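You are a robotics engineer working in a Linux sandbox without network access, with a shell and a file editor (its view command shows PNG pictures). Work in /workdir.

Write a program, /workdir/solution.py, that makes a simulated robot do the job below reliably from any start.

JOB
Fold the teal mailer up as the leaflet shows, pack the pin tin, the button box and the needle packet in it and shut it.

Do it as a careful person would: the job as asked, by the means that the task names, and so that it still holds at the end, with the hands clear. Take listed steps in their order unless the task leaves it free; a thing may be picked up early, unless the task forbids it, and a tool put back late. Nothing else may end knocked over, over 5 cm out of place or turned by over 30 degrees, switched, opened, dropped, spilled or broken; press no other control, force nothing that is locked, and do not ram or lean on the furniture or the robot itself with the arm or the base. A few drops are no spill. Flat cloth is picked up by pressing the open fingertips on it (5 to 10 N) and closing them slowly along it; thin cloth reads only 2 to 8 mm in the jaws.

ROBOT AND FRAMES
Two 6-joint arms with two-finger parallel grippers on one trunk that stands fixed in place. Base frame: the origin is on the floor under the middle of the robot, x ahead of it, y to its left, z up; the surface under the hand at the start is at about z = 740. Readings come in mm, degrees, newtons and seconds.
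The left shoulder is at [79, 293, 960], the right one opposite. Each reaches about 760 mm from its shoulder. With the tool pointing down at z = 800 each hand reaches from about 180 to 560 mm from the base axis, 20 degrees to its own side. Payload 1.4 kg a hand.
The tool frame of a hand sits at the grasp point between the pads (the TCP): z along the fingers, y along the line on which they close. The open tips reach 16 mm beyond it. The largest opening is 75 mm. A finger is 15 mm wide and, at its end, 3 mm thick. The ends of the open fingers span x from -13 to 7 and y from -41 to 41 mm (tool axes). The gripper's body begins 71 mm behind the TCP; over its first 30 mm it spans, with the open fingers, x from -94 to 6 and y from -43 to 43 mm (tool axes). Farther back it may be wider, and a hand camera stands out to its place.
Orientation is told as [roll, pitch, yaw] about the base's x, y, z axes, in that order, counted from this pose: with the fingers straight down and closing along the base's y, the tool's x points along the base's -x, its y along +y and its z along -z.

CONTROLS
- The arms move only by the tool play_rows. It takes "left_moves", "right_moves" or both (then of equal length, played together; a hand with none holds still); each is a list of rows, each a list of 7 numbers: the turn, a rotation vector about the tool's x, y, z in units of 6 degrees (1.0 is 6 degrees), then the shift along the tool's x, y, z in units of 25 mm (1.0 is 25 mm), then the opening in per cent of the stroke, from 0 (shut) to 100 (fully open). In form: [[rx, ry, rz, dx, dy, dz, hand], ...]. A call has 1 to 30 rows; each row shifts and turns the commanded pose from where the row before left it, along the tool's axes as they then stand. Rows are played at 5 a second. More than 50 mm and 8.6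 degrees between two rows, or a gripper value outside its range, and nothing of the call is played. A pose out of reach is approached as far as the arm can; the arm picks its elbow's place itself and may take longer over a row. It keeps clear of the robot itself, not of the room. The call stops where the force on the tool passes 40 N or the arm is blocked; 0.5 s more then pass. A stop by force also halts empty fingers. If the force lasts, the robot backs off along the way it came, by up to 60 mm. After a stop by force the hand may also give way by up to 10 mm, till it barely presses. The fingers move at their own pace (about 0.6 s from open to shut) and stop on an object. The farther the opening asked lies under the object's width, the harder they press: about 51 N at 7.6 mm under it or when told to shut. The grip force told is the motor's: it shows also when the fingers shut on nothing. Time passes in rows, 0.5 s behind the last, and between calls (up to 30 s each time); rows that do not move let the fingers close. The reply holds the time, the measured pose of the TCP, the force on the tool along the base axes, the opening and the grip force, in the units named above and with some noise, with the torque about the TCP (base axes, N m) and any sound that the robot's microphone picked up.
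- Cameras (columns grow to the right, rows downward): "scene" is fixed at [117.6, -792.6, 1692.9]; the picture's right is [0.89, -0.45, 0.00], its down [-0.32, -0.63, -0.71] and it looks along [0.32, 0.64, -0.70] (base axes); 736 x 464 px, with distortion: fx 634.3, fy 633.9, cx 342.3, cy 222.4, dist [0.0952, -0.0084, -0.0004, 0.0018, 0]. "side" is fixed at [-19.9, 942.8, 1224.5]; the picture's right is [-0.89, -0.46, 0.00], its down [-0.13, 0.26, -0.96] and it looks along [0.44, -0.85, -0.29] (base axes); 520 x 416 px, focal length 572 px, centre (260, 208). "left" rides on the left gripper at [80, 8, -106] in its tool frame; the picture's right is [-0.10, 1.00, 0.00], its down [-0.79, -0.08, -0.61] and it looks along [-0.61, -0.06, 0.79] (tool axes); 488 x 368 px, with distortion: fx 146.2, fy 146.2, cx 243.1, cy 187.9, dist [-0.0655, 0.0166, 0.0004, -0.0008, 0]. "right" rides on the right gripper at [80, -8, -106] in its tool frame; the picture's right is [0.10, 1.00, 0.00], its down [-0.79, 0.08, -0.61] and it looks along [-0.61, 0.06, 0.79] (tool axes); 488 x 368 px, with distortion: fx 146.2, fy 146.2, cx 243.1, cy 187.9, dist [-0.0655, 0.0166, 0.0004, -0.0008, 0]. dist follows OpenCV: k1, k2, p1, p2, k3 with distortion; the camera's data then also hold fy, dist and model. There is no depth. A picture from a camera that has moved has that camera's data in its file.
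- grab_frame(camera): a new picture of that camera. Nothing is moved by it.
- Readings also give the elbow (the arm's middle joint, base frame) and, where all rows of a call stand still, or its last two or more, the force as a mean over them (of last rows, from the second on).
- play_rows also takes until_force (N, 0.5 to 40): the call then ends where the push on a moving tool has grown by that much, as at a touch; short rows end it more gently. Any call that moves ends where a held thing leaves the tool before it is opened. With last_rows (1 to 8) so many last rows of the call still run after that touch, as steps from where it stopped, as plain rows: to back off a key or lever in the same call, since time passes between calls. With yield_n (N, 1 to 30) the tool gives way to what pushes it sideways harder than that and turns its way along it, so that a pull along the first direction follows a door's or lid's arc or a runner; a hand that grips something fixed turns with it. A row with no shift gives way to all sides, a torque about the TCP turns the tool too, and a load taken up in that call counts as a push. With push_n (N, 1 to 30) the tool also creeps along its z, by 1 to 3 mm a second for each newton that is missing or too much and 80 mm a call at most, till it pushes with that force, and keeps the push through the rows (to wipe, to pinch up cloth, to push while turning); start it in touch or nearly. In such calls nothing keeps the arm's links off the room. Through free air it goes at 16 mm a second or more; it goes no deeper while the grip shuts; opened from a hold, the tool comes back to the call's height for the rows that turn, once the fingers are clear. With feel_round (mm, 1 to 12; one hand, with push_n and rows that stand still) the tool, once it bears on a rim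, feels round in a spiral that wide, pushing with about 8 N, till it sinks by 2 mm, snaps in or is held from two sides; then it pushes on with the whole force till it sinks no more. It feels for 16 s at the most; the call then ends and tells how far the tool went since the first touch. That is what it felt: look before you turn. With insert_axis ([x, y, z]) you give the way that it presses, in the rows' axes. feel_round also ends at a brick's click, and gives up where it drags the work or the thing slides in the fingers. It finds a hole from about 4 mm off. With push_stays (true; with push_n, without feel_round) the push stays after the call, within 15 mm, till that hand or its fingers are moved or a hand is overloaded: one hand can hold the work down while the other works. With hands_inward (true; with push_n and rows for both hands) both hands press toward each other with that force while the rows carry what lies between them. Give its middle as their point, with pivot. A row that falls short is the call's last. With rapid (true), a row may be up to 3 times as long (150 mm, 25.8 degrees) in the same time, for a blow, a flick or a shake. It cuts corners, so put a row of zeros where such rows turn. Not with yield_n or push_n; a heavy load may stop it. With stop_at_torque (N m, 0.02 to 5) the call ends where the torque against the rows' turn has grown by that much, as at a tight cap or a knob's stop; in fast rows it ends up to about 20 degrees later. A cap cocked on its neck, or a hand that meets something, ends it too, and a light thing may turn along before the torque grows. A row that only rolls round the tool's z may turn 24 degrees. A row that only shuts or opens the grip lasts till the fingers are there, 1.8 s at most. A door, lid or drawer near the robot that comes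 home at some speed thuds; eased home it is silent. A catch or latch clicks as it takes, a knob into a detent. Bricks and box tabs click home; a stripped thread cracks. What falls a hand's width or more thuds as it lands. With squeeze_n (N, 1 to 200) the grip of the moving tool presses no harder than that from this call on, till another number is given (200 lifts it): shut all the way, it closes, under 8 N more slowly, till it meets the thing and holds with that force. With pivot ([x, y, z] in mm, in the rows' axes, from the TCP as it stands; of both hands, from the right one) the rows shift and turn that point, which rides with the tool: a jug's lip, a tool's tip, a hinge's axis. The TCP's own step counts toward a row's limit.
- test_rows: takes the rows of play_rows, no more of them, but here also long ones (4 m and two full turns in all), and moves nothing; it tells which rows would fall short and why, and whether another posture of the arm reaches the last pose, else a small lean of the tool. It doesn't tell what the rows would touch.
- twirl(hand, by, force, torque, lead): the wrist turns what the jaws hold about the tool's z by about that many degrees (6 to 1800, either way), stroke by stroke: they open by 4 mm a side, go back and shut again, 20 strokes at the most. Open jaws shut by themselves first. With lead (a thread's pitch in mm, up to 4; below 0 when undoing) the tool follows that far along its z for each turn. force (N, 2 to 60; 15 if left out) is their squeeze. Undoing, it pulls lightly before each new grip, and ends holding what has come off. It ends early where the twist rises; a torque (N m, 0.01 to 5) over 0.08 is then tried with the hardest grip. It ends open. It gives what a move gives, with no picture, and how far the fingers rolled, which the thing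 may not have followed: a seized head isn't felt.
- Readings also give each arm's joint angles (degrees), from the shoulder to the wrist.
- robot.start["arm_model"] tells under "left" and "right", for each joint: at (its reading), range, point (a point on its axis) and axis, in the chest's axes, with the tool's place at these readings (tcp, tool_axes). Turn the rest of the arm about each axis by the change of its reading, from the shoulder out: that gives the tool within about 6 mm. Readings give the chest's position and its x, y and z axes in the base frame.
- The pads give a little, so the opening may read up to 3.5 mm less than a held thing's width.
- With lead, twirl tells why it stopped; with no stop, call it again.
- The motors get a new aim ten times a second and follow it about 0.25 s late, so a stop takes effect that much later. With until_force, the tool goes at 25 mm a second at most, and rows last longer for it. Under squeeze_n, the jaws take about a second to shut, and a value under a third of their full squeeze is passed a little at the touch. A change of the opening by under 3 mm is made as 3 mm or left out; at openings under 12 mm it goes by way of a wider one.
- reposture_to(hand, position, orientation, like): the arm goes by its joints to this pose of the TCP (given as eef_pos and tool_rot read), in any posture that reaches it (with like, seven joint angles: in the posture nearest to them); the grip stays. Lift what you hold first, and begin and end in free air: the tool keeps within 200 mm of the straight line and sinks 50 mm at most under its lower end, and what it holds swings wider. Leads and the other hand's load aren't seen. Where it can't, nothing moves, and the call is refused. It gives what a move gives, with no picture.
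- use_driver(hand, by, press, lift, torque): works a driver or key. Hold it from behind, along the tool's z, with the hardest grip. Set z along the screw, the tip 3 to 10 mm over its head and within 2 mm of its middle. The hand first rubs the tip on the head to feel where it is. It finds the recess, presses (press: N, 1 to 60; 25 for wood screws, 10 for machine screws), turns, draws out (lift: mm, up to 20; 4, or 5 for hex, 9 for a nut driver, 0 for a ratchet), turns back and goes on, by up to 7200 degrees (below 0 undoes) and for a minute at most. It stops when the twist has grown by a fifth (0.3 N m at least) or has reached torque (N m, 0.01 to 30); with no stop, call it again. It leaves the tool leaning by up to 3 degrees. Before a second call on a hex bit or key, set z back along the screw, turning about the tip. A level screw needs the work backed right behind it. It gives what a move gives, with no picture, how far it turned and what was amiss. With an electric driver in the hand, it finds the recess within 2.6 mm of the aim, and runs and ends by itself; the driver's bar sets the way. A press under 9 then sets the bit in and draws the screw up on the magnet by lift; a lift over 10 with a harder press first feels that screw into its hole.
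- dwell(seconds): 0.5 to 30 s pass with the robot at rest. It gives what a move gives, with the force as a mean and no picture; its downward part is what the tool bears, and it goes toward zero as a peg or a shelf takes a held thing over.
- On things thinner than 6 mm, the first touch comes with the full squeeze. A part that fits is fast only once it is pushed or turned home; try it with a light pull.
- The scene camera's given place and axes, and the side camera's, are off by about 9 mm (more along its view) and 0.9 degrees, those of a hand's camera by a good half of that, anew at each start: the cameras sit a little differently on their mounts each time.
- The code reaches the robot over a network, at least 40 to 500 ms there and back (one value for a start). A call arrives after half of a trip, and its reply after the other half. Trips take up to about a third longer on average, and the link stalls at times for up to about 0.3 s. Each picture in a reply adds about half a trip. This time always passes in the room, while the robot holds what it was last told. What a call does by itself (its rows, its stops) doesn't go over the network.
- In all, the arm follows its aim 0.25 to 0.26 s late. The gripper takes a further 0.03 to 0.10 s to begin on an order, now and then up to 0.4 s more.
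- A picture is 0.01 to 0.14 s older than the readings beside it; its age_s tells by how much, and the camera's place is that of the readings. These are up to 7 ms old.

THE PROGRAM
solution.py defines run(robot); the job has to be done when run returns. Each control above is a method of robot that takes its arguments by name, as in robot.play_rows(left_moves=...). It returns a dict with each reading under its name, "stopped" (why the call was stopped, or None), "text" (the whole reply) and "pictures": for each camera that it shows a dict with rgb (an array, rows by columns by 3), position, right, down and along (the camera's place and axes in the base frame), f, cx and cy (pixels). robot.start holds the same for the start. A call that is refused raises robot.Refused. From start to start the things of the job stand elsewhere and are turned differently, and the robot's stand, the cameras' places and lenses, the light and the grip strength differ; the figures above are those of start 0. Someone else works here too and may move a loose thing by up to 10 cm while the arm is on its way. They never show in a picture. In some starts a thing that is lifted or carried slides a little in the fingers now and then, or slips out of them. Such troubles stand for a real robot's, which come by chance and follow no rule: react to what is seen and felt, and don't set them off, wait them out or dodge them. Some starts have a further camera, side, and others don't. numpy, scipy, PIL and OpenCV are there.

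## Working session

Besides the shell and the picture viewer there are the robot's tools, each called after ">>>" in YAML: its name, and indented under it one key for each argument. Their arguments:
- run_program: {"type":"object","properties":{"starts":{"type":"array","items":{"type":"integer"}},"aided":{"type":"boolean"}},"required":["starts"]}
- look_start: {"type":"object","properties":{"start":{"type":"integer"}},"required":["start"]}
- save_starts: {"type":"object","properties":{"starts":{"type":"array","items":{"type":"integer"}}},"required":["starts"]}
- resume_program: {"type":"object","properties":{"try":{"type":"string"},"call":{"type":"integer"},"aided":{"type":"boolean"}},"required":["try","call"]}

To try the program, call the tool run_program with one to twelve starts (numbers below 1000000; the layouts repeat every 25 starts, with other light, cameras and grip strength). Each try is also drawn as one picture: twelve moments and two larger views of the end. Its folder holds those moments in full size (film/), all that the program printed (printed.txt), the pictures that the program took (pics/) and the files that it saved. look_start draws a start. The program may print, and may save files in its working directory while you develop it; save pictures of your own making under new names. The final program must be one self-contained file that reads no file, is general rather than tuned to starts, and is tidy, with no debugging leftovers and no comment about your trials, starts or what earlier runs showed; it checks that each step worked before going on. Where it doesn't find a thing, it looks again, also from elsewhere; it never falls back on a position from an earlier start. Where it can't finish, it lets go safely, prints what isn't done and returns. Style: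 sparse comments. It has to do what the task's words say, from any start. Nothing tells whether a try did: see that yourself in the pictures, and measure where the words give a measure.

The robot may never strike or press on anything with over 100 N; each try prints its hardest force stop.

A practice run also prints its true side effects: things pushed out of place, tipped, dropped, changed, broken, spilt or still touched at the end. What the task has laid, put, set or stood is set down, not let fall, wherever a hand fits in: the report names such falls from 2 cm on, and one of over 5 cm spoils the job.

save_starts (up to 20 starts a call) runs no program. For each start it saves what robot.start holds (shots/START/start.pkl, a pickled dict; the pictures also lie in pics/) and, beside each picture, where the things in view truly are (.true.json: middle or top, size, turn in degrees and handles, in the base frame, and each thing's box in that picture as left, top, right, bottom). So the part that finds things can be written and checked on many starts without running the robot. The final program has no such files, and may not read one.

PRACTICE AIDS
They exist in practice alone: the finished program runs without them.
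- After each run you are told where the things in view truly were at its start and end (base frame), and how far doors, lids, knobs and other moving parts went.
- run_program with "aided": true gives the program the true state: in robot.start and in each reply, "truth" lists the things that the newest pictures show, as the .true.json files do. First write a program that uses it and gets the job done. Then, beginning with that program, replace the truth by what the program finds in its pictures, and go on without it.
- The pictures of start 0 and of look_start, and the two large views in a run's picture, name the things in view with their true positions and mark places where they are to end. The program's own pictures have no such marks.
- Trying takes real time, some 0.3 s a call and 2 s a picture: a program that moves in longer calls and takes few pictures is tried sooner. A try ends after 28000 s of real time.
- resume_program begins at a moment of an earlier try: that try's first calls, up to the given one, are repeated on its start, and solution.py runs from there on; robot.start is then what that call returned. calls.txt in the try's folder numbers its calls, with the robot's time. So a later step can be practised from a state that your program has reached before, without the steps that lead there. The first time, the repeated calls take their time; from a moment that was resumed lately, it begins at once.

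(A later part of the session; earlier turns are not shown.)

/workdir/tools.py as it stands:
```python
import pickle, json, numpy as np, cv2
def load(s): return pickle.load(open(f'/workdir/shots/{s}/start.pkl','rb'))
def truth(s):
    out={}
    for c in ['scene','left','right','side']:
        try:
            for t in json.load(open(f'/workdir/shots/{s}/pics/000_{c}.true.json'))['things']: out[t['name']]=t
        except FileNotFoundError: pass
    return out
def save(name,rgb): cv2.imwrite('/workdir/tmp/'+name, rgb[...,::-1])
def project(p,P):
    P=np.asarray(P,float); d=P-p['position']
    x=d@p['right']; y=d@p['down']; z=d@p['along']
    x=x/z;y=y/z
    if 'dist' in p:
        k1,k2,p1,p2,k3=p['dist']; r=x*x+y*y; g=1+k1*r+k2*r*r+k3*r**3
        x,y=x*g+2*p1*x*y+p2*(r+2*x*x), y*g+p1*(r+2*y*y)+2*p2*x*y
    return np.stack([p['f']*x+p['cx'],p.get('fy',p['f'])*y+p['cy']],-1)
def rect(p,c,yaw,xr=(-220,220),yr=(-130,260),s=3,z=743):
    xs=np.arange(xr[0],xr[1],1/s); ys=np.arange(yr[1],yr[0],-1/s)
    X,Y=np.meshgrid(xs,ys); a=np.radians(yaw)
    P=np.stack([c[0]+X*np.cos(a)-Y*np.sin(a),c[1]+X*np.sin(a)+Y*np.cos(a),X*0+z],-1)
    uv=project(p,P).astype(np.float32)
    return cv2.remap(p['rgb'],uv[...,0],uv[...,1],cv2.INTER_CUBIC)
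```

```bash
cd /workdir && cat src/a_geometry.py src/b_arm.py src/c_shapes.py
```

```text
"""Folds the teal mailer, packs the three items in it and shuts it.

Lengths are in mm and angles in degrees. The mailer's frame lies in the middle of its floor,
with x along the front wall and y toward the lid.
"""
import copy
import re

import cv2
import numpy as np
from scipy.spatial import cKDTree
from scipy.spatial.distance import cdist

X, Y, Z = np.eye(3)
TABLE = 740.0
CARD = 3.0
TIP = np.array([0.0, 0.0, 16.0])


class Setback(Exception):
    """A step did not go as planned."""


# ---------------------------------------------------------------- geometry

def unit(v):
    return np.asarray(v, float) / np.linalg.norm(v)


def cos_sin(angle):
    return np.cos(np.radians(angle)), np.sin(np.radians(angle))


def wrap(angle, period=360):
    return (angle + period / 2) % period - period / 2


def pose(position=(0, 0, 0), rotvec=(0, 0, 0)):
    T = np.eye(4)
    T[:3, :3] = cv2.Rodrigues(np.radians(np.asarray(rotvec, float)))[0]
    T[:3, 3] = position
    return T


def turn(rotvec, about=(0, 0, 0)):
    T = pose(rotvec=rotvec)
    T[:3, 3] = about - T[:3, :3] @ about
    return T


def inv(T):
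    return np.linalg.inv(T)


def rotvec_of(T):
    return np.degrees(cv2.Rodrigues(np.ascontiguousarray(T[:3, :3]))[0].ravel())


def apply(T, points):
    return np.asarray(points, float) @ T[:3, :3].T + T[:3, 3]


def blend(A, B, t):
    T = A @ pose(rotvec=t * rotvec_of(inv(A) @ B))
    T[:3, 3] = A[:3, 3] + t * (B[:3, 3] - A[:3, 3])
    return T


def raised(T, height):
    return pose(Z * height) @ T


def backed(T, distance):
    return T @ pose(-Z * distance)


def lean(toward_x=0.0, toward_y=0.0):
    """Direction of fingers that point down, with the wrist leaning by these angles."""
    return -unit([np.tan(np.radians(toward_x)), np.tan(np.radians(toward_y)), 1])


def tool(point, along, camera_side, at=TIP):
    """Tool pose that puts the tool's point `at` on `point`."""
    z = unit(along)
    x = unit(camera_side - z * np.dot(camera_side, z))
    T = np.eye(4)
    T[:3, :3] = np.c_[x, np.cross(z, x), z]
    T[:3, 3] = point - T[:3, :3] @ at
    return T


def chain_end(lengths, folds):
    """End point and direction of a chain of hinged panels."""
    angles = np.cumsum(folds)
    return np.array(cos_sin(angles)) @ lengths, angles[-1]


def slopes(function, x, indices=None, step=0.05):
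    """Derivatives of a vector function, one column for each index."""
    x = np.asarray(x, float)
    here = function(x)
    shifts = np.eye(len(x))[slice(None) if indices is None else indices]
    return np.stack([(function(x + step * shift) - here) / step for shift in shifts], -1)


# ---------------------------------------------------------------- arms

LIMITS = np.array([[-148, 173], [-88, 118], [24, 175], [-88, 88], [2, 178], [-118, 118]])
STIFFNESS = np.array([5, 5, 4, 0.25, 0.25, 0.2])  # N m per degree
SHOULDER = np.array([60.0, 300.0, 960.0])
UPPER_ARM, FOREARM, ELBOW_KINK = 264.0, 252.24, 13.76
FINGER_HEIGHT = [0, 6, 12, 21, 28, 34, 42, 50, 59, 66, 76]
FINGER_BACK = [-8, -11, -17, -26, -33, -40, -52, -68, -88, -92, -92]
FINGER_THICKNESS = [3, 3, 3.5, 5, 7, 9, 12, 16, 21, 23, 23]


def finger_points(width, heights=FINGER_HEIGHT, across=7):
    points = []
    for height in heights:
        back = np.interp(height, FINGER_HEIGHT, FINGER_BACK)
        outer = width / 2 + np.interp(height, FINGER_HEIGHT, FINGER_THICKNESS)
        points += [[x, y, TIP[2] - height] for x in np.linspace(back, 7, 2 + int((7 - back) / across))
                   for y in (-outer, outer)]
    return np.array(points)


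GRIPPER_SPHERES = np.array(
    [[x, y, z, 0] for x in np.linspace(-94, 6, 9) for y in np.linspace(-43, 43, 7) for z in (-71, -85)
     if abs(y) > 40 or x < -90 or x > 5]
    + [[-44, 0, z, 30] for z in range(-100, -170, -14)]
    + [[x, 0, -106, 6] for x in range(-10, 80, 12)] + [[80, 0, -108, 18]], float)


def camera_pose(picture):
    return tool(picture["position"], picture["along"], np.array(picture["right"]), np.zeros(3))


class Arm:
    """Kinematics and calibration of one arm. All poses are true ones, not readings."""

    def __init__(self, name, reply):
        self.name, self.reply = name, reply
        self.side = 1 if name == "left" else -1
        self.mirror = np.diag([1.0, self.side, 1, 1])
        self.errors = np.zeros(12)  # joint offsets, then the camera's shift and turn on its mount
        self.mount = inv(self.reading) @ camera_pose(reply["pictures"][name])
        self.tip_in_camera = None
        self.opening = self.width
        self.other = self.aim = self.command = self.hold = None

    def links(self, q):
        radial = np.array([*cos_sin(-q[0]), 0])
        normal = np.array([-radial[1], radial[0], 0])
        c, s = cos_sin(np.array([q[1], q[1] + q[2] - ELBOW_KINK, q[1] + q[2] + q[3], q[4], q[5]]))
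        shoulder = SHOULDER + 20 * radial
        elbow = shoulder + UPPER_ARM * (radial * s[0] + Z * c[0])
        wrist = elbow + FOREARM * (radial * s[1] + Z * c[1])
        forward, level = radial * s[2] + Z * c[2], radial * c[2] - Z * s[2]
        z = forward * s[3] - normal * c[3]
        x = level * c[4] - np.cross(z, level) * s[4]
        hand = wrist + 74 * forward
        T = tool(hand + 44 * x, z, x, -166.3 * Z)
        joints = np.array([shoulder, elbow, wrist, hand, hand - 50 * level])
        return self.mirror @ T @ self.mirror, apply(self.mirror, joints)

    def forward(self, q):
        return self.links(q)[0]

    def solve(self, T):
        """Joint angles for a pose, and their least margin to the limits."""
        x, _, z, point = (self.mirror @ T @ self.mirror)[:3].T
        hand = point - 44 * x - 166.3 * z - SHOULDER
        azimuth = np.degrees(np.arctan2(hand[1], hand[0]))
        radial = np.array([*cos_sin(azimuth), 0])
        normal = np.array([-radial[1], radial[0], 0])
        pitch = np.degrees(np.arctan2(z @ radial, z[2]))
        c, s = cos_sin(pitch)
        out, up = hand @ radial - 74 * s - 20, hand[2] - 74 * c
        span = np.clip(np.hypot(out, up), 30, UPPER_ARM + FOREARM - 0.01)
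        q2 = np.degrees(np.arctan2(out, up) - np.arccos((UPPER_ARM**2 + span**2 - FOREARM**2) / (2 * UPPER_ARM * span)))
        q3 = np.degrees(np.arccos((span**2 - UPPER_ARM**2 - FOREARM**2) / (2 * UPPER_ARM * FOREARM))) + ELBOW_KINK
        level = radial * c - Z * s
        q = np.array([-azimuth, q2, q3, wrap(pitch - q2 - q3), 90 + np.degrees(np.arcsin(np.clip(z @ normal, -1, 1))),
                      -np.degrees(np.arctan2(x @ np.cross(z, level), x @ level))])
        return q, np.minimum(q - LIMITS[:, 0], LIMITS[:, 1] - q).min() - max(0, np.hypot(out, up) - span)

    def displaced(self, T, q, change):
        return self.forward(q + change) @ inv(self.forward(q)) @ T

    def to_command(self, T):
        return self.displaced(T, self.solve(T)[0], -self.errors[:6])

    def loaded(self, T, force, at=TIP):
        """The aim at which the soft joints exert `force` while the tool rests at T."""
        q = self.solve(T)[0]
        torques = force @ slopes(lambda a: apply(self.forward(a), at), q) * np.degrees(1e-3)
        return self.displaced(T, q, torques / STIFFNESS)

    def spheres(self, T, width):
        joints = self.links(self.solve(T)[0])[1]
        hand = np.r_[np.pad(finger_points(width), ((0, 0), (0, 1))), GRIPPER_SPHERES]
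        hand[:, :3] = apply(T, hand[:, :3])
        return np.vstack([hand] + [np.c_[np.linspace(joints[i], joints[i + 1], n), np.full(n, radius)]
                                   for i, n, radius in ((3, 4, 42), (2, 4, 36), (1, 10, 35), (0, 8, 38))])

    @property
    def joints(self):
        return np.delete(self.reply[self.name + "_joint angles"], 2)

    @property
    def reading(self):
        roll, pitch, yaw = self.reply[self.name + "_tool_rot"]
        return pose(self.reply[self.name + "_eef_pos"], Z * yaw) @ turn(Y * pitch) @ turn(X * roll) @ turn(Y * 180)

    @property
    def pose(self):
        return self.displaced(self.reading, self.joints, self.errors[:6])

    @property
    def width(self):
        return self.reply[self.name + "_gripper_width"]


# ---------------------------------------------------------------- shapes

def arc(x, y, radius, start, end):
    return [(x + radius * c, y + radius * s) for c, s in zip(*cos_sin(np.linspace(start, end, 5)))]


def blank_panels():
    """For each panel of the flat blank: parent, a point on its crease, the crease's axis, outline."""
    def symmetric(half):
        return np.r_[half, np.multiply(half, (-1, 1))[::-1]]

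    panels = {
        "floor": (None, None, None, symmetric([(78.3, -46.5), (78.3, 46.5)])),
        "front": ("floor", -46.5 * Y, -X, symmetric(arc(0, -101.5, 10.6, 80, 0) + [(75, -101.5), (75, -46.5)])),
        "back": ("floor", 46.5 * Y, X, symmetric([(75, 46.5), (75, 101.5)])),
        "lid": ("back", 101.5 * Y, X, symmetric([(67, 101.5), (67, 191.3)])),
        "tuck": ("lid", 191.3 * Y, X, symmetric([(62.5, 191.3)] + arc(40.5, 218, 22, 0, 90))),
    }
    ear = np.array([(75, 50), (114, 50), (117.2, 53.5), (117.2, 83.5), (92, 98.6), (75, 99.2)])
    for side in (1, -1):
        for name, parent, outline in (
                ("front ear", "front", ear * (1, -1)),
                ("back ear", "back", ear),
                ("outer wall", "floor", [(78.3, -48), (133.4, -48), (133.4, 48), (78.3, 48)]),
                ("wall top", ("outer wall", side), [(133.4, -43.9), (140.2, -43.9), (140.2, 43.9), (133.4, 43.9)]),
                ("inner wall", ("wall top", side), [(140.2, -43.9), (193, -41), (193, 41), (140.2, 43.9)]),
                ("wing", "lid", [(67, 103.5), (80, 107), (95, 118.5), (105, 129), (113, 143), (113, 169), (67, 185)])):
            panels[name, side] = (parent, side * outline[0][0] * X, -side * Y, np.multiply(outline, (side, 1)))
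    return panels


PANELS = blank_panels()
SLOT = {name: 5 + i for i, name in enumerate(PANELS) if i}


class Shape:
    """Faces on rigid parts. A state is x, y, z, yaw, two tilts and any crease angles."""

    def __init__(self, colour, faces):
        self.colour = colour
        outlines = [np.concatenate([np.linspace(a, b, 1 + int(np.linalg.norm(b - a) / 5), endpoint=False)
                                    for a, b in zip(corners, np.roll(corners, -1, 0))]) for _, corners in faces]
        counts = [len(outline) for outline in outlines]
        self.local = np.pad(np.concatenate(outlines), ((0, 0), (0, 1)), constant_values=1)
        self.part = np.repeat([part for part, _ in faces], counts)
        self.faces = np.split(np.arange(sum(counts)), np.cumsum(counts)[:-1])
        self.next = np.concatenate([np.roll(face, -1) for face in self.faces])

    def frames(self, state):
        return [placement(state)]

    def points(self, state, chosen=slice(None)):
        return np.einsum("nij,nj->ni", np.array(self.frames(state))[self.part[chosen], :3], self.local[chosen])


class Mailer(Shape):
    def __init__(self):
        faces, filling = [], []
        for part, (*_, outline) in enumerate(PANELS.values()):
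            contour = outline.astype(np.float32)
            corners = np.pad(outline[::int(np.sign(cv2.contourArea(contour, True)))], ((0, 0), (0, 1)))
            faces += [(part, corners + Z * CARD / 2), (part, corners[::-1] - Z * CARD / 2)]
            grid = np.mgrid[-196:197:8, -104:241:8].reshape(2, -1).T.astype(float)
            filling.append(np.array([[*p, 0] for p in grid if cv2.pointPolygonTest(contour, tuple(p), False) >= 0]))
        super().__init__("teal", faces)
        self.filling = filling

    def frames(self, state):
        frames = {"floor": placement(state)}
        for name, slot in SLOT.items():
            parent, point, axis, _ = PANELS[name]
            frames[name] = frames[parent] @ turn(axis * state[slot], point)
        return list(frames.values())

    def frame(self, state, name):
        return self.frames(state)[list(PANELS).index(name)]

    def cloud(self, state):
        return np.vstack([self.points(state)] + [apply(*pair) for pair in zip(self.frames(state), self.filling)])


class Item(Shape):
    HEIGHT = 16.0

    def __init__(self, name, colour, length, width, place):
        self.name, self.length, self.width, self.place = name, length, width, place
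        top = np.array([[1, 1, 1], [-1, 1, 1], [-1, -1, 1], [1, -1, 1]]) * [length, width, self.HEIGHT] / 2
        foot = top * [1, 1, -1]
        sides = [np.array([top[i - 1], foot[i - 1], foot[i], top[i]]) for i in range(4)]
        super().__init__(colour, [(0, corners) for corners in [top] + sides])
        self.state = None


def finger_shape(width):
    faces = []
    for side in (1, -1):
        edge = [[6.3, side * (width / 2 + out), z] for out, z in ((0, 12.4), (1.5, 12.4), (6.3, -15), (15, -36), (0, -36))]
        pad = [[x, side * width / 2, z] for x, z in ((6.3, 12.4), (6.3, -36), (-41.6, -36), (-18.4, 0.5), (-7, 12.4))]
        faces += [(0, np.array(edge[::-side])), (0, np.array(pad[::-side]))]
    return Shape("dark", faces)


def placement(state):
    return pose(state[:3], [state[4], state[5], 0]) @ turn(Z * state[3])


def state_of(T):
    yaw = np.degrees(np.arctan2(T[1, 0] - T[0, 1], T[0, 0] + T[1, 1]))
    return np.r_[T[:3, 3], yaw, rotvec_of(T @ turn(-Z * yaw))[:2]]


def flat_state(x, y, yaw):
    return np.r_[x, y, TABLE + CARD / 2, yaw, np.zeros(2 + len(SLOT))]


MAILER = Mailer()
```

```bash
cd /workdir && cat src/d_vision.py src/e_rig.py src/f_job.py
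```

```text
# ---------------------------------------------------------------- vision

def chroma(rgb):
    scale = rgb.max(-1) + 10
    return (rgb[..., 0] - rgb[..., 1]) / scale, (rgb[..., 1] - rgb[..., 2]) / scale


def sample(image, pixels):
    pixels = pixels.astype(np.float32)
    return cv2.remap(image, pixels[..., 0], pixels[..., 1], cv2.INTER_LINEAR)


class View:
    """A hand camera's picture. Its evidence is 1 on a colour, -1 on bare wood and 0 elsewhere."""

    def __init__(self, arm, picture):
        self.arm, self.lens, self.joints, self.reading = arm, picture, arm.joints, arm.reading
        self.rgb = picture["rgb"].astype(np.float32)
        self.camera = self.camera_with(arm.errors)
        smooth = cv2.GaussianBlur(self.rgb, (0, 0), 0.7)
        red, yellow = chroma(smooth)
        teal = (red < -0.13) & (abs(yellow - 0.07) < 0.19)
        wood = (red > 0.04) & (yellow > 0.11) & (yellow < 0.35)
        dark = (smooth[..., 0] < 0.42 * np.median(smooth[wood | (red == red.max())][:, 0])) & (red > -0.06) & (yellow > -0.1)
        wood &= ~dark
        masks = {"teal": teal, "dark": dark, "red": (red > 0.42) & (yellow < 0.15), "blue": yellow < -0.17,
                 "yellow": (yellow > 0.38) & (abs(red - 0.19) < 0.17)}
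        self.evidence = {colour: np.float32(mask) - (~mask & (wood | teal)) for colour, mask in masks.items()}

    def camera_with(self, errors):
        return self.arm.displaced(self.reading, self.joints, errors[:6]) @ self.arm.mount @ pose(errors[6:9], errors[9:12])

    def project(self, points):
        local = apply(inv(self.camera), points)
        x, y = np.moveaxis(local[..., :2] / np.maximum(local[..., 2:], 5), -1, 0)
        k1, k2, p1, p2, k3 = self.lens.get("dist", np.zeros(5))
        r = np.minimum(x * x + y * y, 9)
        gain = 1 + r * (k1 + r * (k2 + r * k3))
        x, y = x * gain + 2 * p1 * x * y + p2 * (r + 2 * x * x), y * gain + p1 * (r + 2 * y * y) + 2 * p2 * x * y
        focal = self.lens["f"], self.lens.get("fy", self.lens["f"])
        return np.clip(np.stack([x, y], -1) * focal + (self.lens["cx"], self.lens["cy"]), -3000, 3000)

    def render(self, shape, state):
        """Mask of the shape, its outline pixels and the indices of those that face the camera."""
        pixels = self.project(shape.points(state))
        mask = np.zeros(self.rgb.shape[:2], np.uint8)
        facing = [face for face in shape.faces if cv2.contourArea(pixels[face].astype(np.float32), True) < 0]
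        for face in facing:
            cv2.fillPoly(mask, [np.round(pixels[face] * 16).astype(np.int32)], 1, shift=4)
        return mask, pixels, np.concatenate(facing + [np.zeros(0, int)])

    def edges(self, shape, state, reach):
        """Silhouette points, their outward normals and how far out the picture's edge lies (nan if unseen)."""
        mask, pixels, chosen = self.render(shape, state)
        along = pixels[shape.next[chosen]] - pixels[chosen]
        length = np.linalg.norm(along, axis=1, keepdims=True) + 1e-9
        middle, normals = pixels[chosen] + along / 2, along[:, ::-1] * (-1, 1) / length
        framed = (middle > 4).all(1) & (middle < np.array(mask.shape[::-1]) - 5).all(1)
        keep = framed & (length[:, 0] > 0.8)
        if keep.any():
            keep &= sample(mask, middle[:, None] + normals[:, None] * [[2], [4]]).sum(1) == 0
        chosen, middle, normals = chosen[keep], middle[keep], normals[keep]
        if not len(chosen):
            return chosen, normals, np.zeros(0)
        offsets, half = np.arange(-reach - 2.5, reach + 2.6, 0.5), 5
        lines = middle[:, None] + normals[:, None] * offsets[:, None]
        evidence, rgb = sample(self.evidence[shape.colour], lines), sample(self.rgb, lines)
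        windows = np.lib.stride_tricks.sliding_window_view(rgb, 2 * half + 1, axis=1)
        contrast = windows[..., 0] - windows[..., -1]
        cover = np.einsum("nkcw,nkc->nkw", windows - windows[..., -1:], contrast) / ((contrast**2).sum(-1) + 1)[..., None]
        shift = (np.clip(cover, 0, 1).sum(-1) - half - 0.5) / 2
        crossing = (evidence[:, :-2 * half] > 0.6) & (evidence[:, 2 * half:] < -0.6) & (abs(shift) < 0.6)
        gaps = np.where(crossing, offsets[half:-half] + shift, np.inf)
        gaps = gaps[np.arange(len(gaps)), abs(gaps).argmin(1)]
        hidden = (abs(evidence[:, [len(offsets) // 2 - half, len(offsets) // 2 + half]]) < 0.3).any(1)
        return chosen, normals, np.where(np.isinf(gaps) & hidden, np.nan, gaps)


def overlap(shape, state, views):
    return sum(cv2.sumElems(cv2.bitwise_and(view.evidence[shape.colour], view.evidence[shape.colour],
                                            mask=view.render(shape, state)[0]))[0] for view in views)


def climb(shape, state, steps, views, scales=(1, 0.5, 0.25)):
    """Coarse search for the state that covers most of the shape's colour."""
    best = overlap(shape, state, views)
    moves = np.eye(len(state))[list(steps)] * np.array(list(steps.values()))[:, None]
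    for scale in scales:
        for _ in range(8):
            before = best
            for move in np.r_[moves, -moves] * scale:
                score = overlap(shape, state + move, views)
                if score > best:
                    best, state = score, state + move
            if best == before:
                break
    return best, state


class Fit:
    """Least-squares match of a shape's silhouette to the pictures' edges, under a prior."""

    def __init__(self, shape, state, spread, views, prior=None, reaches=(9, 6, 4, 3, 2, 2)):
        prior = state if prior is None else prior
        free = np.flatnonzero(spread)
        stiffness = np.diag(spread[free] ** -2.0)
        self.state, self.camera = state.copy(), views[0].camera
        for reach in reaches:
            rows, gaps = [], []
            for view in views:
                chosen, normals, seen = view.edges(shape, self.state, reach)
                ends = np.r_[chosen, shape.next[chosen]]
                motion = slopes(lambda s: view.project(shape.points(s, ends)), self.state, free)
                rows.append(np.einsum("enik,ni->nk", motion.reshape(2, -1, 2, len(free)), normals) / 2)
                gaps.append(seen)
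            rows, gaps = np.concatenate(rows), np.concatenate(gaps)
            found = np.isfinite(gaps)
            rows, misses, noise = rows[found], np.zeros(found.sum()), max(0.5, reach / 4)
            for _ in range(5):
                weighted = rows.T / (noise**2 + misses**2) / 3
                self.information = weighted @ rows + stiffness
                change = np.linalg.solve(self.information,
                                         weighted @ gaps[found] + stiffness @ (prior - self.state)[free])
                misses = gaps[found] - rows @ change
            self.state[free] += change
        self.matched = int((abs(misses) < 1.5).sum())
        self.quality = self.matched / max(1, (~np.isnan(gaps)).sum())
        self.doubt = np.zeros(len(state))
        self.doubt[free] = np.sqrt(np.diag(np.linalg.inv(self.information)))


GRID = np.stack(np.meshgrid(np.arange(60, 960, 4.0), np.arange(-760, 520, 4.0), [TABLE], indexing="ij"), -1)[:, :, 0]


def blobs(view, colour, height):
    """Middle and area of each patch of a colour, as if it lay at this height over the table."""
    seen = sample(view.evidence[colour], view.project(GRID + Z * height)) > 0.5
    count, labels = cv2.connectedComponents(cv2.morphologyEx(seen.astype(np.uint8), cv2.MORPH_CLOSE, np.ones((3, 3))))
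    return sorted(((16.0 * (labels == i).sum(), *GRID[labels == i].mean(0)[:2]) for i in range(1, count)), reverse=True)


def find_blank(view):
    """Rough state of the flat blank from one picture, or None."""
    patches = blobs(view, "teal", 0)
    if not patches or patches[0][0] < 30000:
        return None
    starts = [flat_state(*(patches[0][1:] - apply(turn(Z * yaw), 45 * Y)[:2]), yaw) for yaw in range(0, 360, 20)]
    tries = sorted((climb(MAILER, s, {0: 24, 1: 24, 3: 10}, [view], [1]) for s in starts), key=lambda t: -t[0])
    return max((climb(MAILER, s, {0: 12, 1: 12, 3: 5}, [view]) for _, s in tries[:5]), key=lambda t: t[0])[1]


def find_fingertips(arm, views):
    """Where the middle of the open fingertips lies in the camera's frame, or None."""
    mount = arm.mount @ pose(arm.errors[6:9], arm.errors[9:])
    views = [copy.copy(view) for view in views]
    for view in views:
        view.camera = mount
    fingers = finger_shape(arm.width)
    rough = climb(fingers, np.zeros(6), {0: 4, 1: 4, 2: 4}, views)[1]
    fit = Fit(fingers, rough, np.array([5, 5, 5, 0.3, 0.3, 0.3]), views, np.zeros(6), (5, 3, 2, 2))
    return apply(inv(mount) @ placement(fit.state), TIP) if fit.matched > 20 * len(views) else None


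def calibrate(arms, sightings):
    """Joint offsets and camera mounts from sightings (view, fit, rest) of the flat blank.

    Sightings with the same `rest` saw the blank in the same place. Returns its last place.
    """
    x = np.r_[arms[0].errors, arms[1].errors, np.zeros(3 + 3 * sightings[-1][2])]
    for _, fit, rest in sightings:
        x[24 + 3 * rest:][:3] = fit.state[[0, 1, 3]]
    spread = np.r_[2 * ([2] * 6 + [5, 5, 8] + [0.45] * 3), np.full(len(x) - 24, 1e4)]
    for attempt in range(5):
        information, pull = np.diag(spread**-2.0), -x / spread**2
        for view, fit, rest in sightings:
            def miss(v):
                state = state_of(fit.camera @ inv(view.camera_with(v)) @ placement(flat_state(*v[12:])))
                return wrap(state - fit.state[:6])

            slots = np.r_[12 * arms.index(view.arm) + np.arange(12), 24 + 3 * rest + np.arange(3)]
            error, rows = miss(x[slots]), slopes(miss, x[slots])
            weight = np.linalg.inv(np.linalg.inv(fit.information) + 0.15**2 * rows[:, :6] @ rows[:, :6].T)
            if attempt > 1:
                weight /= 1 + (error @ weight @ error / 30) ** 2
            information[np.ix_(slots, slots)] += rows.T @ weight @ rows
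            pull[slots] -= rows.T @ weight @ error
        for i, arm in enumerate(arms):
            def tip_miss(v):
                return apply(inv(arm.mount @ pose(v[:3], v[3:])), TIP) - arm.tip_in_camera

            if arm.tip_in_camera is not None:
                slots = 12 * i + np.arange(6, 12)
                rows = slopes(tip_miss, x[slots])
                information[np.ix_(slots, slots)] += rows.T @ rows / 0.5**2
                pull[slots] -= rows.T @ tip_miss(x[slots]) / 0.5**2
        x += np.linalg.solve(information, pull)
    arms[0].errors, arms[1].errors = x[:12], x[12:24]
    for view, *_ in sightings:
        view.camera = view.camera_with(view.arm.errors)
    return flat_state(*x[-3:])


# ---------------------------------------------------------------- motion

class Rig:
    """Moves both arms by true poses and keeps them clear of the room and of each other."""

    def __init__(self, robot):
        self.robot = robot
        self.arms = self.left, self.right = [Arm(name, robot.start) for name in ("left", "right")]
        self.left.other, self.right.other = self.right, self.left
        self.random = np.random.default_rng(1)
        self.near, self.far, self.left_end, self.right_end = 0.0, 520.0, 0.0, 1e3  # the free part of the table
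        self.middle = 0.0
        self.clicks = 0
        self.settle()

    def note(self, reply):
        for arm in self.arms:
            arm.reply = reply
        self.clicks += bool(re.search(r"heard:.*click", reply["text"]))
        return reply

    def settle(self):
        for arm in self.arms:
            arm.command, arm.aim = arm.reading, arm.pose

    def wait(self, seconds):
        self.note(self.robot.dwell(seconds=seconds))

    def picture(self, arm):
        return View(arm, self.note(self.robot.grab_frame(camera=arm.name))["pictures"][arm.name])

    def move(self, arm, poses, opening=None, step=20, rest=1):
        """Goes through the poses. A single opening is set at once, a list of them along the way."""
        poses = [poses] if isinstance(poses, np.ndarray) else poses
        if opening is not None and not np.ndim(opening):
            arm.opening, opening = opening, None
        self.play([{arm: (T, arm.opening if opening is None else opening[i])} for i, T in enumerate(poses)], step, rest)

    def move_both(self, legs, step=20, rest=1):
        self.play([{arm: (T, arm.opening) for arm, T in leg.items()} for leg in legs], step, rest)

    def jaws(self, arm, opening, rest=3):
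        self.move(arm, arm.aim, opening, rest=rest)

    def play(self, legs, step, rest):
        rows, leg_of_row = {arm: [] for arm in self.arms}, []
        for index, leg in enumerate(legs):
            goals = {arm: leg.get(arm, (arm.aim, arm.opening)) for arm in self.arms}
            commands = {arm: arm.to_command(goals[arm][0]) for arm in self.arms}
            changes = [inv(arm.command) @ commands[arm] for arm in self.arms]
            count = 1 + int(max(max(np.linalg.norm(D[:3, 3]) / step, np.linalg.norm(rotvec_of(D)) / min(8, 0.7 * step))
                                for D in changes))
            for arm in self.arms:
                path = [blend(arm.command, commands[arm], t) for t in np.linspace(0, 1, count + 1)]
                for A, B, opening in zip(path, path[1:], np.linspace(arm.opening, goals[arm][1], count + 1)[1:]):
                    D = inv(A) @ B
                    rows[arm].append(np.r_[rotvec_of(D) / 6, D[:3, 3] / 25, min(100, opening / 0.75)].tolist())
                arm.command, (arm.aim, arm.opening) = commands[arm], goals[arm]
            leg_of_row += [index] * count
        for arm in self.arms:
            rows[arm] += [[0] * 6 + rows[arm][-1][6:]] * rest
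        for first in range(0, len(leg_of_row) + rest, 30):
            moves = {arm.name + "_moves": rows[arm][first:first + 30] for arm in self.arms}
            reply = self.note(self.robot.play_rows(**moves))
            reason = reply["stopped"] or ("out of reach" if "out of reach" in reply["text"] else None)
            if reason:
                number = re.search(r"row (\d+)", reason)
                row = min(first + (int(number[1]) - 1 if number else 0), len(leg_of_row) - 1)
                for arm in self.arms:
                    arm.command, arm.opening = arm.reading, rows[arm][row][6] * 0.75
                if "left the tool" in reason:
                    return self.play(legs[leg_of_row[row]:], step, rest)
                self.settle()
                raise Setback(reason)

    def clearance(self, arm, poses, opening, things=None):
        """Least room left at these poses; `things` is a tree of points to keep off."""
        other = arm.other.spheres(arm.other.aim, arm.other.opening)
        least = np.inf
        for T in poses:
            spheres = arm.spheres(T, opening)
            (x, y, z), radii = spheres[:, :3].T, spheres[:, 3]
            gaps = [self.far + 0.15 * (z - TABLE) - x,
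                    np.maximum(y - self.right_end, z - TABLE - 90),
                    np.maximum(x - 160, z - 865),
                    np.where(np.arange(len(z)) < 24, np.inf, z - TABLE),
                    (cdist(spheres[:, :3], other[:, :3]) - other[:, 3]).min(1) - 5]
            if things is not None:
                gaps.append(things.query(spheres[:, :3], distance_upper_bound=120)[0])
            least = min(least, (np.min(gaps, 0) - radii).min(), 3 * arm.solve(T)[1])
        return least

    def things(self):
        return None

    def travel(self, arm, goal, opening=None):
        """Goes to a pose through free air, by the first route that leaves room."""
        opening = arm.opening if opening is None else opening
        widest, things = max(opening, arm.opening), self.things()
        wanted = min(20, self.clearance(arm, [arm.aim, goal], widest, things) - 2)

        def joints(T):
            return np.clip(arm.solve(T)[0], LIMITS[:, 0] + 7, LIMITS[:, 1] - 7)

        def route(lift_from, lift_to, by_home):
            stops = [raised(arm.aim, lift_from)] * (lift_from > 0) + [self.home_pose(arm)] * by_home
            stops = [arm.solve(arm.aim)[0], *map(joints, stops + [raised(goal, lift_to)] * (lift_to > 0)), arm.solve(goal)[0]]
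            return [arm.forward(q) for a, b in zip(stops, stops[1:])
                    for q in np.linspace(a, b, 2 + int((abs(b - a) / [4, 4, 5, 7, 7, 8]).max()))[1:]]

        best = -np.inf, None
        for choice in sorted(np.ndindex(4, 4, 2), key=lambda c: c[0] + c[1] + 2.5 * c[2]):
            poses = route(50 * choice[0], 50 * choice[1], choice[2])
            best = max(best, (self.clearance(arm, poses, widest, things), poses), key=lambda option: option[0])
            if best[0] >= wanted:
                break
        self.move(arm, best[1], opening, step=40)

    def home_pose(self, arm):
        return tool([330, self.middle + 300 * arm.side, 920], lean(8, 8 * arm.side), 0.6 * arm.side * Y - X)

    def go_home(self, arm):
        self.travel(arm, self.home_pose(arm))

    def viewpoints(self, arm, target, distance, count):
        """Well spread poses from which the hand's camera sees the target over its fingers."""
        options, things = [], self.things()
        for _ in range(3000):
            T = tool(np.zeros(3), lean(*self.random.uniform(-40, 40, 2)), np.array([*self.random.normal(size=2), 0]))
            camera = T @ arm.mount
            sight = camera[:3, :3] @ unit(self.random.uniform([-0.5, -0.6, 1], [0.5, -0.2, 1]))
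            T = pose(target - camera[:3, 3] - sight * distance * self.random.uniform(0.85, 1.15)) @ T
            if sight[2] < -0.7 and arm.solve(T)[1] > 10 and self.clearance(arm, [T], 75, things) > 25:
                options.append(T)
                if len(options) == 12 * count:
                    break
        angles = np.reshape([arm.solve(T)[0] for T in options], (-1, 6)) * [1, 1, 1, 1, 1, 0.5]
        taken = []
        while len(taken) < min(count, len(options)):
            taken.append(cdist(angles, angles[taken] if taken else [angles.mean(0)]).min(1).argmax())
        return [options[i] for i in sorted(taken, key=lambda i: angles[i, 5])]


# ---------------------------------------------------------------- the job

class Job(Rig):
    def __init__(self, robot):
        super().__init__(robot)
        self.box = None
        self.sightings, self.rests = [], 0
        self.items = [Item("pin tin", "red", 56, 34, (-29, -15)), Item("button box", "yellow", 52, 34, (30, -15)),
                      Item("needle packet", "blue", 62, 26, (0, 23))]

    def sight_blank(self, view):
        """Measures the flat blank in a picture and refines the calibration with it."""
        spread = np.r_[30, 30, 20, 10, 4, 4, np.zeros(len(SLOT))]
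        for known in (self.box, None):
            rough = find_blank(view) if known is None else climb(MAILER, known, {0: 16, 1: 16, 3: 4}, [view])[1]
            if rough is None:
                return False
            fit = Fit(MAILER, rough, spread, [view], reaches=(14, 9, 6, 4, 3, 2, 2))
            if fit.matched > 90 and fit.quality > 0.8:
                break
        else:
            return False
        if self.sightings and self.sightings[-1][2] == self.rests:
            practised = sum(seen.arm is view.arm for seen, *_ in self.sightings) > 3
            self.rests += np.hypot(*(fit.state - self.box)[:2]) > (15 if practised else 70)
        self.sightings.append((view, fit, self.rests))
        self.box = calibrate(self.arms, self.sightings)
        self.settle()
        return True

    def survey(self):
        """Finds the blank and calibrates both arms on it. Returns the pictures."""
        views = []
        for arm in self.arms:
            self.travel(arm, self.home_pose(arm), 75)
        for arm in self.arms[::-1]:
            views.append(self.picture(arm))
            self.sight_blank(views[-1])
        self.middle, self.far = np.clip(self.box[1], -200, 0), max(self.far, self.box[0] + 170)
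        for arm in self.arms[::-1]:
            self.go_home(arm.other)
            for T in self.viewpoints(arm, apply(placement(self.box), 35 * Y), 330, 5) + [self.home_pose(arm)]:
                self.travel(arm, T)
                views.append(self.picture(arm))
                self.sight_blank(views[-1])
            arm.tip_in_camera = find_fingertips(arm, [view for view in views if view.arm is arm])
        self.box = calibrate(self.arms, self.sightings)
        self.settle()
        for view in views:
            view.camera = view.camera_with(view.arm.errors)
        return views
```

```bash
cd /workdir && cat steps.py; cat fake.py; cat lg
```

```text
from exp import *
SG={'left':1,'right':-1}
def drag(g,to,depth):
    B0=g.B.copy(); B1=place(*to); Bm=interp(B0,B1,.5)
    L={h:np.array([0,20,1.5])+Bm[:3,:3].T@[0,90*SG[h],0] for h in SG}
    V={h:unit(apply(B1,L[h])-apply(B0,L[h]))*10 for h in SG}
    def P(t,dz): return {h:wtool(apply(interp(B0,B1,t),L[h])+Z*dz,lean(V[h][0]-12,V[h][1]+(18 if h=='left' else -8)),-X) for h in SG}
    g.both(P(0,70),{h:0 for h in SG},tag=None); g.both(P(0,8),tag=None); g.both(P(0,-depth),step=4,tag='press')
    Q=[P(t,-depth) for t in np.linspace(.1,1,10)]
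    g.both({h:[q[h] for q in Q] for h in SG},step=10,tag='drag')
    g.both(P(1,12),step=6,tag=None); g.both(P(1,100),tag='dragged'); g.set(at=to)
def hold(g,h,T,w=0,N=14):
    g.move(h,up(T,70),w,tag=None); g.move(h,up(T,8),tag=None); g.move(h,up(T,-4),step=5,tag='touch')
    g.held=getattr(g,'held',{}); g.held[h]=T if g.dry else g.true(h)
    g.move(h,g.load(h,g.held[h],[0,0,-N],(7,0,16)),step=6,tag='hold')
def release(g,h,z=90):
    g.move(h,g.held[h],step=6,rest=0,tag=None); g.move(h,up(g.held[h],z),tag=None)
def lift(g,h,key,hinge,n,L,zdir,xdir,angs,pre):
    hinge=np.array(hinge,float); n=np.array(n,float)
    def W(a,r,dz=0):
        c,s=cs(a); return g.tool(hinge+n*(r*c+3)+Z*(r*s-1.5+dz),zdir,xdir)
    for k in range(3):
        g.move(h,W(0,L+5,40),0,tag=None); g.move(h,W(0,L+5,8),0,tag=None); g.move(h,W(0,L+5,-4),0,step=4,tag='land')
        g.move(h,[W(0,L-pre,-3),W(0,L-pre,0)],0,step=3,rest=0,tag='pre')
        g.move(h,[W(a,L-pre) for a in angs],0,step=12,rest=0,tag='arc')
        g.move(h,W(angs[-1],L+20,5),0,step=12,tag='off')
        if g.ang.get(key,9)>5: break
def tipb(g,h): return apply(inv(g.B)@g.true(h),[0,0,16])
def chain_end(Ls,angs):
    a=np.radians(np.cumsum(angs)); return np.array([np.cos(a)@Ls,np.sin(a)@Ls]),a[-1]
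class Plane:
    def __init__(s,g,hinge,n,xdir,side=0): s.side=side; s.g=g; s.o=np.array(hinge,float); s.n=np.array(n,float); s.x=xdir
    def __call__(s,u,z,ln,at=(7,0,16)):
        c,sn=cs(ln); return s.g.tool(s.o+s.n*u+Z*z,-Z*c-s.n*sn,s.x,(0,0,0))@pose(rot(Y,-s.side),[0,0,0])@pose(np.eye(3),-np.array(at))
    def uz(s,h): p=tipb(s.g,h)-s.o; return np.array([p@s.n,p[2]])
def raise_edge(g,h,W,Ls,path,pre):
    L=sum(Ls)+3; n=g.B[:3,:3]@W.n
    g.move(h,W(L+6,40,0),0,tag=None); g.move(h,W(L+6,6,0),0,tag=None); g.move(h,W(L+6,-5.5,0),0,step=4,tag='land')
    g.move(h,[g.load(h,W(L,z,0),-n*pre) for z in(-4.5,-1)],0,step=3,rest=0,tag='pre')
    Ts=[]
    for angs,ln in path:
        (u,z),a=chain_end(Ls,angs); f=pre*np.interp(np.degrees(a),[25,60],[1,.35])
        Ts.append(g.load(h,W(u+3,z-1.5,ln),-f*(n*np.cos(a)+Z*np.sin(a)*.5)))
    g.move(h,Ts,0,step=12,rest=0,tag='arc')
def on_wall(b,r=44): c,s=cs(b); return r*c+4*s,r*s-4*c
def push_wall(g,h,W,arc,b,ln,wait=8):
    g.move(h,[W(*on_wall(a),l) for a,l in arc],0,step=10,tag='push')
    want=np.array(on_wall(b)); aim=want.copy(); c,s=cs(b); n=np.array([-s,c])
    for k in range(4):
        g.move(h,W(*aim,ln),0,step=6,tag='over')
        e=(want-W.uz(h))@n
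        if e<1 or g.dry: break
        aim+=n*e
    g.wait(wait)
def on_lid(W,b,lam,s=76,dz=0):
    (u,z),_=chain_end([55,s],[b,lam-b]); return W(u,z+dz,90-lam)
def grip_lid(g,h,W):
    b=5; lam=19
    def P(s):
        (u,z),_=chain_end([55,76],[b,lam-b]); e=max(lam,27); c,sn=cs(e); return W(u+c*s,z+sn*s,90-e)
    g.move(h,P(85),66,tag=None); g.move(h,P(0),step=12,tag='around'); g.move(h,P(0),0,rest=4,tag='grip')
    return b,lam
def fold_back(g,h,W,b0,lam0,b,lam=60):
    g.move(h,[on_lid(W,x,np.interp(x,[b0,70],[max(lam0,27),lam]),dz=-1) for x in np.linspace(b0+10,135,9)],step=10,tag='fold')
    aim=b
    for k in range(4):
        g.move(h,on_lid(W,b,lam,76-(aim-b)*np.radians(55)),step=5,tag='over')
        c,s=cs(lam); H=W.uz(h)-76*np.array([c,s]); got=180-np.degrees(np.arcsin(H[1]/55)); log('  got',round(got,1),H)
        if b-got<1 or g.dry: break
        aim+=b-got
    g.wait(8)
def home(g,h): g.move(h,wtool([330,230*SG[h],930],D,-X),tag=None)
def carry(g,h,to):
    W=Plane(g,[0,46.5,0],Y,X,28); g.move(h,[on_lid(W,100,60),on_lid(W,110,85)],step=12,tag='upright')
    B0=g.B.copy(); L=inv(B0)@g.aim[h]
    g.move(h,[interp(B0,place(*to),t)@L for t in np.linspace(.1,1,10)],step=12,tag='carry'); g.set(at=to)
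    g.move(h,g.aim[h],100,rest=4,tag='open'); g.move(h,g.aim[h]@pose(np.eye(3),[0,0,-85]),tag='up')
def drag2(g,to,L,N=12):
    B0=g.B.copy(); B1=place(*to)
    def P(t,dz,f=0):
        out={}
        for h in SG:
            p=np.array([*L[h],1.5]); v=unit(apply(interp(B0,B1,t+.05),p)-apply(interp(B0,B1,t-.05),p))
            T=wtool(apply(interp(B0,B1,t),p)+Z*dz,lean(-8,12*SG[h]),-X); out[h]=g.load(h,T,f*(-Z*N+v*2.5)) if f else T
        return out
    g.both(P(0,70),{h:0 for h in SG},tag=None); g.both(P(0,8),tag=None); g.both(P(0,-3),step=4,tag='touch')
    Q=[P(t,0,1) for t in np.linspace(0,1,10)]
    g.both({h:[q[h] for q in Q] for h in SG},step=10,tag='drag')
    g.both(P(1,12),step=6,tag=None); g.both(P(1,100),tag='dragged'); g.set(at=to)
def tuck_lift(g,h,W,pre=8):
    Ls=[55,89.8,48.7]; L=sum(Ls)+3
    g.move(h,W(L+6,40,0),0,tag=None); g.move(h,W(L+6,6,0),0,tag=None); g.move(h,W(L+6,-5.5,0),0,step=4,tag='land')
    g.move(h,[W(L-pre,-4.5,0),W(L-pre,-1.5,0)],0,step=3,rest=0,tag='pre')
    Ts=[]
    for t,l in((8,8),(18,22),(30,35),(45,45),(60,48),(75,48)):
        (u,z),a=chain_end(Ls,np.array([.48,.39,.13])*t); Ts.append(W(u+3-pre*np.cos(a),z-1.5-pre*np.sin(a),l))
    g.move(h,Ts,step=12,rest=0,tag='arc')
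    g.move(h,[W(150,125,48),W(195,85,52),W(225,75,55)],step=14,tag='off')
def back_wall(g,side=10):
    g.move('right',g.tool([0,200,110],D,X),0,tag=None)
    hold(g,'left',g.tool([0,-25,1.5],lean(0,-28),X)); g.pic('right')
    h='right'; W=Plane(g,[0,46.5,0],Y,X,side)
    tuck_lift(g,h,W)
    if not g.dry and g.ang['lid']<6: raise Abort
    b,lam=grip_lid(g,h,W); fold_back(g,h,W,b,lam,152,75)
    g.move(h,[on_lid(W,x,l) for x,l in((130,70),(110,60),(88,50))],step=10,tag='back'); g.set(back=84,lid=-35)
    release(g,'left',130)
    return W
def push(g,h,legs,f=2,at=(0,0,16),tag='push',tries=4,tol=1):
    for i,leg in enumerate(legs):
        T,n=leg[-1]; c=(apply(g.load(h,T,n,at),at)-apply(T,at))@n
        for k in range(tries if i==len(legs)-1 else 1):
            g.move(h,[g.load(h,T,f*n,at) for T,n in (leg if k==0 else leg[-1:])],step=8,rest=0,tag=f'{tag} f{f:.1f}')
            e=(apply(T,at)-apply(g.true(h),at))@n
            if g.dry: break
            f=np.clip(f+.8*e/c,0,25)
            if e<tol: break
def front_grip(g,x=25):
    B0=g.B.copy(); G=g.aim['right']; piv=np.array([0,46.5,0]); R=rot(X,-14)
    h='left'; V=Plane(g,[x,-46.5,0],-Y,X,0); A=(0,0,16)
    def P(u,z,ln): return B0@inv(g.B)@V(u,z,ln,A)
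    def grip(a,dz=-2,r=30): c,s=cs(a); return P(r*c,r*s+dz,90-a)
    if g.r['left_gripper_width']<1 or g.dry:
        g.move(h,P(100,90,62),80,tag=None)
        g.move('right',B0@pose(R,piv-R@piv+Z*36)@inv(B0)@G,step=8,tag='tip')
        g.move(h,[P(90,44,62),P(28,44,62)],step=12,tag='around'); g.move(h,g.aim[h],0,rest=4,tag='grip')
        g.both({'right':G,h:grip(30,0)},step=8,tag='lower')
    g.move('right',G,66,rest=3,tag='open'); g.move('right',G@pose(np.eye(3),[0,0,-90]),tag='away')
    g.move(h,[grip(a,0) for a in range(40,91,10)],step=12,tag='roll'); g.wait(2)
    g.move(h,[grip(a,0) for a in(70,52)],step=12,tag='unroll'); g.move(h,g.aim[h],35,rest=3,tag='open')
    g.move(h,grip(52,0,85),tag='out'); g.set(front=45)
def front_over(g,x=25,b=150):
    h='left'; V=Plane(g,[x,-46.5,0],-Y,X,0); A=(0,0,16)
    def face(a,r=44,ln=52):
        c,s=cs(a); return V(r*c+3*s,r*s-3*c,ln,A),g.B[:3,:3]@[0,s,c]
    g.move(h,V(75,50,52,A),0,tag=None)
    g.move('right',g.tool([x,40,190],lean(0,7),X),0,tag=None)
    hold(g,'right',g.tool([x,13,1.5],lean(0,7),X),N=20)
    push(g,h,[[face(a) for a in leg] for leg in((30,50,70),(85,100),(115,130),(140,b))]); g.wait(8)
    g.move(h,[face(a)[0] for a in (130,105,80)]+[V(50,90,45,A)],step=12,tag='off'); g.set(front=88,panels=True)
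    release(g,'right',130)
def wall_grip(g,s,x=30,z=30,ln=38,tilt=0):
    return g.tool([s*x,-46.5,0],D,s*X,(0,0,0))@pose(rot(X,-s*tilt),[0,0,0])@pose(rot(Y,-ln),[0,0,-z])@pose(np.eye(3),[0,0,-16])
def take_wall(g,h):
    s=-SG[h]; T=wall_grip(g,s)
    g.move(h,up(T,110),45,tag=None); g.move(h,T,step=12,tag='astride'); g.move(h,T,0,rest=4,tag='grip'); g.held[h]=inv(g.B)@T
def carry(g,h,to):
    B0=g.B.copy(); L=g.held[h]
    g.move(h,[interp(B0,place(*to),t)@L for t in np.linspace(.1,1,10)],step=12,tag='carry'); g.set(at=to)
    g.held[h]=g.aim[h]; g.move(h,g.load(h,g.aim[h],[0,0,-8]),step=6,tag='press')
def ear(g,h,t,a0,b=155,ln=48):
    s=-SG[h]
    def P(a,r=30,dz=0):
        c,sn=cs(a); e=np.array([s*c,-t*sn,0]); m=np.array([-s*sn,-t*c,0])
        return g.tool(np.array([75*s,46.5*t,20+dz])+r*e-(1.5+3*abs(c)+5*abs(sn))*m,lean(s*ln,0),s*X),g.B[:3,:3]@m
    g.move(h,[P(a0-15,70,50)[0],P(a0-15,60)[0],P(a0-15,34)[0]],0,tag='behind')
    push(g,h,[[P(a) for a in leg] for leg in((a0,20,45,70),(90,110),(125,140),(b,))],f=1.5,tag='ear'); g.wait(8)
    g.move(h,[P(a)[0] for a in(130,100,75)]+[P(45,55,10)[0]],step=12,tag='off')
    g.set(**{('fear' if t<0 else 'bear')+('R' if s>0 else 'L'):90})
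def let_go(g,h):
    T=g.held[h]; g.move(h,T,step=6,rest=0,tag=None); g.move(h,T,40,rest=3,tag=None); g.move(h,up(T,110),tag='let go'); home(g,h)
def grip_hold(g,h):
    take_wall(g,h); g.held[h]=g.aim[h]; g.move(h,g.load(h,g.aim[h],[0,0,-8]),step=6,tag='press')
def side(g,h,y=-12):
    s=-SG[h]; o='left' if h=='right' else 'right'; B0=g.B.copy(); H=g.held[o]
    def P(x,z,ln,w,f=1):
        c,sn=cs(ln); return B0@inv(g.B)@g.tool([s*(x+f*(w/2+1.5)*c),y,z-f*(w/2+1.5)*sn],lean(s*ln,0),-Y)
    def pt(psi,tau,r=33):
        (u,z),a=chain_end([55.1,6.8,r],[psi,tau/2,tau/2]); return 78.3+u+3*np.sin(a),z-3*np.cos(a)
    g.move(h,P(235,50,55,0),0,tag=None); g.move(o,up(H,26),step=8,tag='lift')
    g.move(h,[P(215,8,55,0),P(175,7,55,0)],step=12,tag='under')
    g.both({o:[H,g.load(o,H,[0,0,-8])],h:[P(*pt(12,6),55,0)]*2},step=8,tag='lower')
    for leg in ([(30,14,55,0),(45,20,56,10)],[(60,28,58,35),(75,36,58,50)],[(88,45,58,52)]):
        g.move(h,[P(*pt(a,b),l,w) for a,b,l,w in leg],[w/.75 for *_,w in leg],step=10,tag='rise'); g.pic(h); log('   ',g.angs())
    for leg in ([(40,45,52),(38,30,50)],[(36,15,46),(34,0,40)],[(25,0,34),(16,0,28)]):
        g.move(h,[P(80,z,l,w,-1) for z,l,w in leg],[w/.75 for *_,w in leg],step=8,tag='roll'); g.pic(h); log('   ',g.angs())
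    g.move(h,[P(80,16,0,w,-1) for w in(20,12,10)],[20/.75,12/.75,0],step=4,rest=4,tag='pinch'); g.pic(h); log('   ',g.angs(),g.r['text'][-300:])
    g.move(h,g.aim[h],35,rest=3,tag='open'); g.move(h,up(g.aim[h],90),tag='out'); g.pic(h); log('   ',g.angs())
import sys,os; sys.path.insert(0,'/workdir')
from main import *
import tools
from scipy.spatial.transform import Rotation as Rot
class Fake:
    class Refused(Exception): pass
    def __init__(s,n):
        s.start=tools.load(n); s.start['truth']=list(tools.truth(n).values()); s.A={h:Arm(h,s.start) for h in('left','right')}
        s.T={h:a.reading for h,a in s.A.items()}; s.w={h:75 for h in s.A}; s.t=0; s.watch=None
    def reply(s):
        r={'stopped':None,'text':'','truth':[],'pictures':s.start['pictures'],'t':s.t}
        for h,T in s.T.items():
            r.update({h+'_eef_pos':T[:3,3],h+'_tool_rot':Rot.from_matrix(T[:3,:3]@np.diag([-1,1,-1])).as_euler('xyz',degrees=True),h+'_joint angles':np.insert(s.A[h].solve(T)[0],2,0),h+'_gripper_width':s.w[h],h+'_finger_force':0,h+'_contact_force':np.zeros(3)})
        return r
    def play_rows(s,left_moves=None,right_moves=None,**kw):
        M={h:m for h,m in(('left',left_moves),('right',right_moves)) if m}; s.t+=.8
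        for i in range(len(next(iter(M.values())))):
            s.t+=.2
            for h,m in M.items():
                r=np.array(m[i]); assert np.linalg.norm(r[:3])*6<8.6 and np.linalg.norm(r[3:6])<2 and 0<=r[6]<=100
                s.T[h]=s.T[h]@pose(r[3:6]*25,r[:3]*6); s.w[h]=r[6]*.75
            if s.watch: s.watch([h for h,m in M.items() if np.abs(m[i][:6]).max()>1e-4])
        return s.reply()
    def dwell(s,seconds): s.t+=seconds; return s.reply()
    def grab_frame(s,camera): return s.reply()
#!/bin/bash
for d in $(ls -d /workdir/runs/* | tail -${1:-1}); do echo "== $(basename $d) $(tail -1 $d/calls.txt | cut -c1-14)"; head -${2:-60} $d/log.txt | sed 's/  */ /g' | cut -c1-240; done
```

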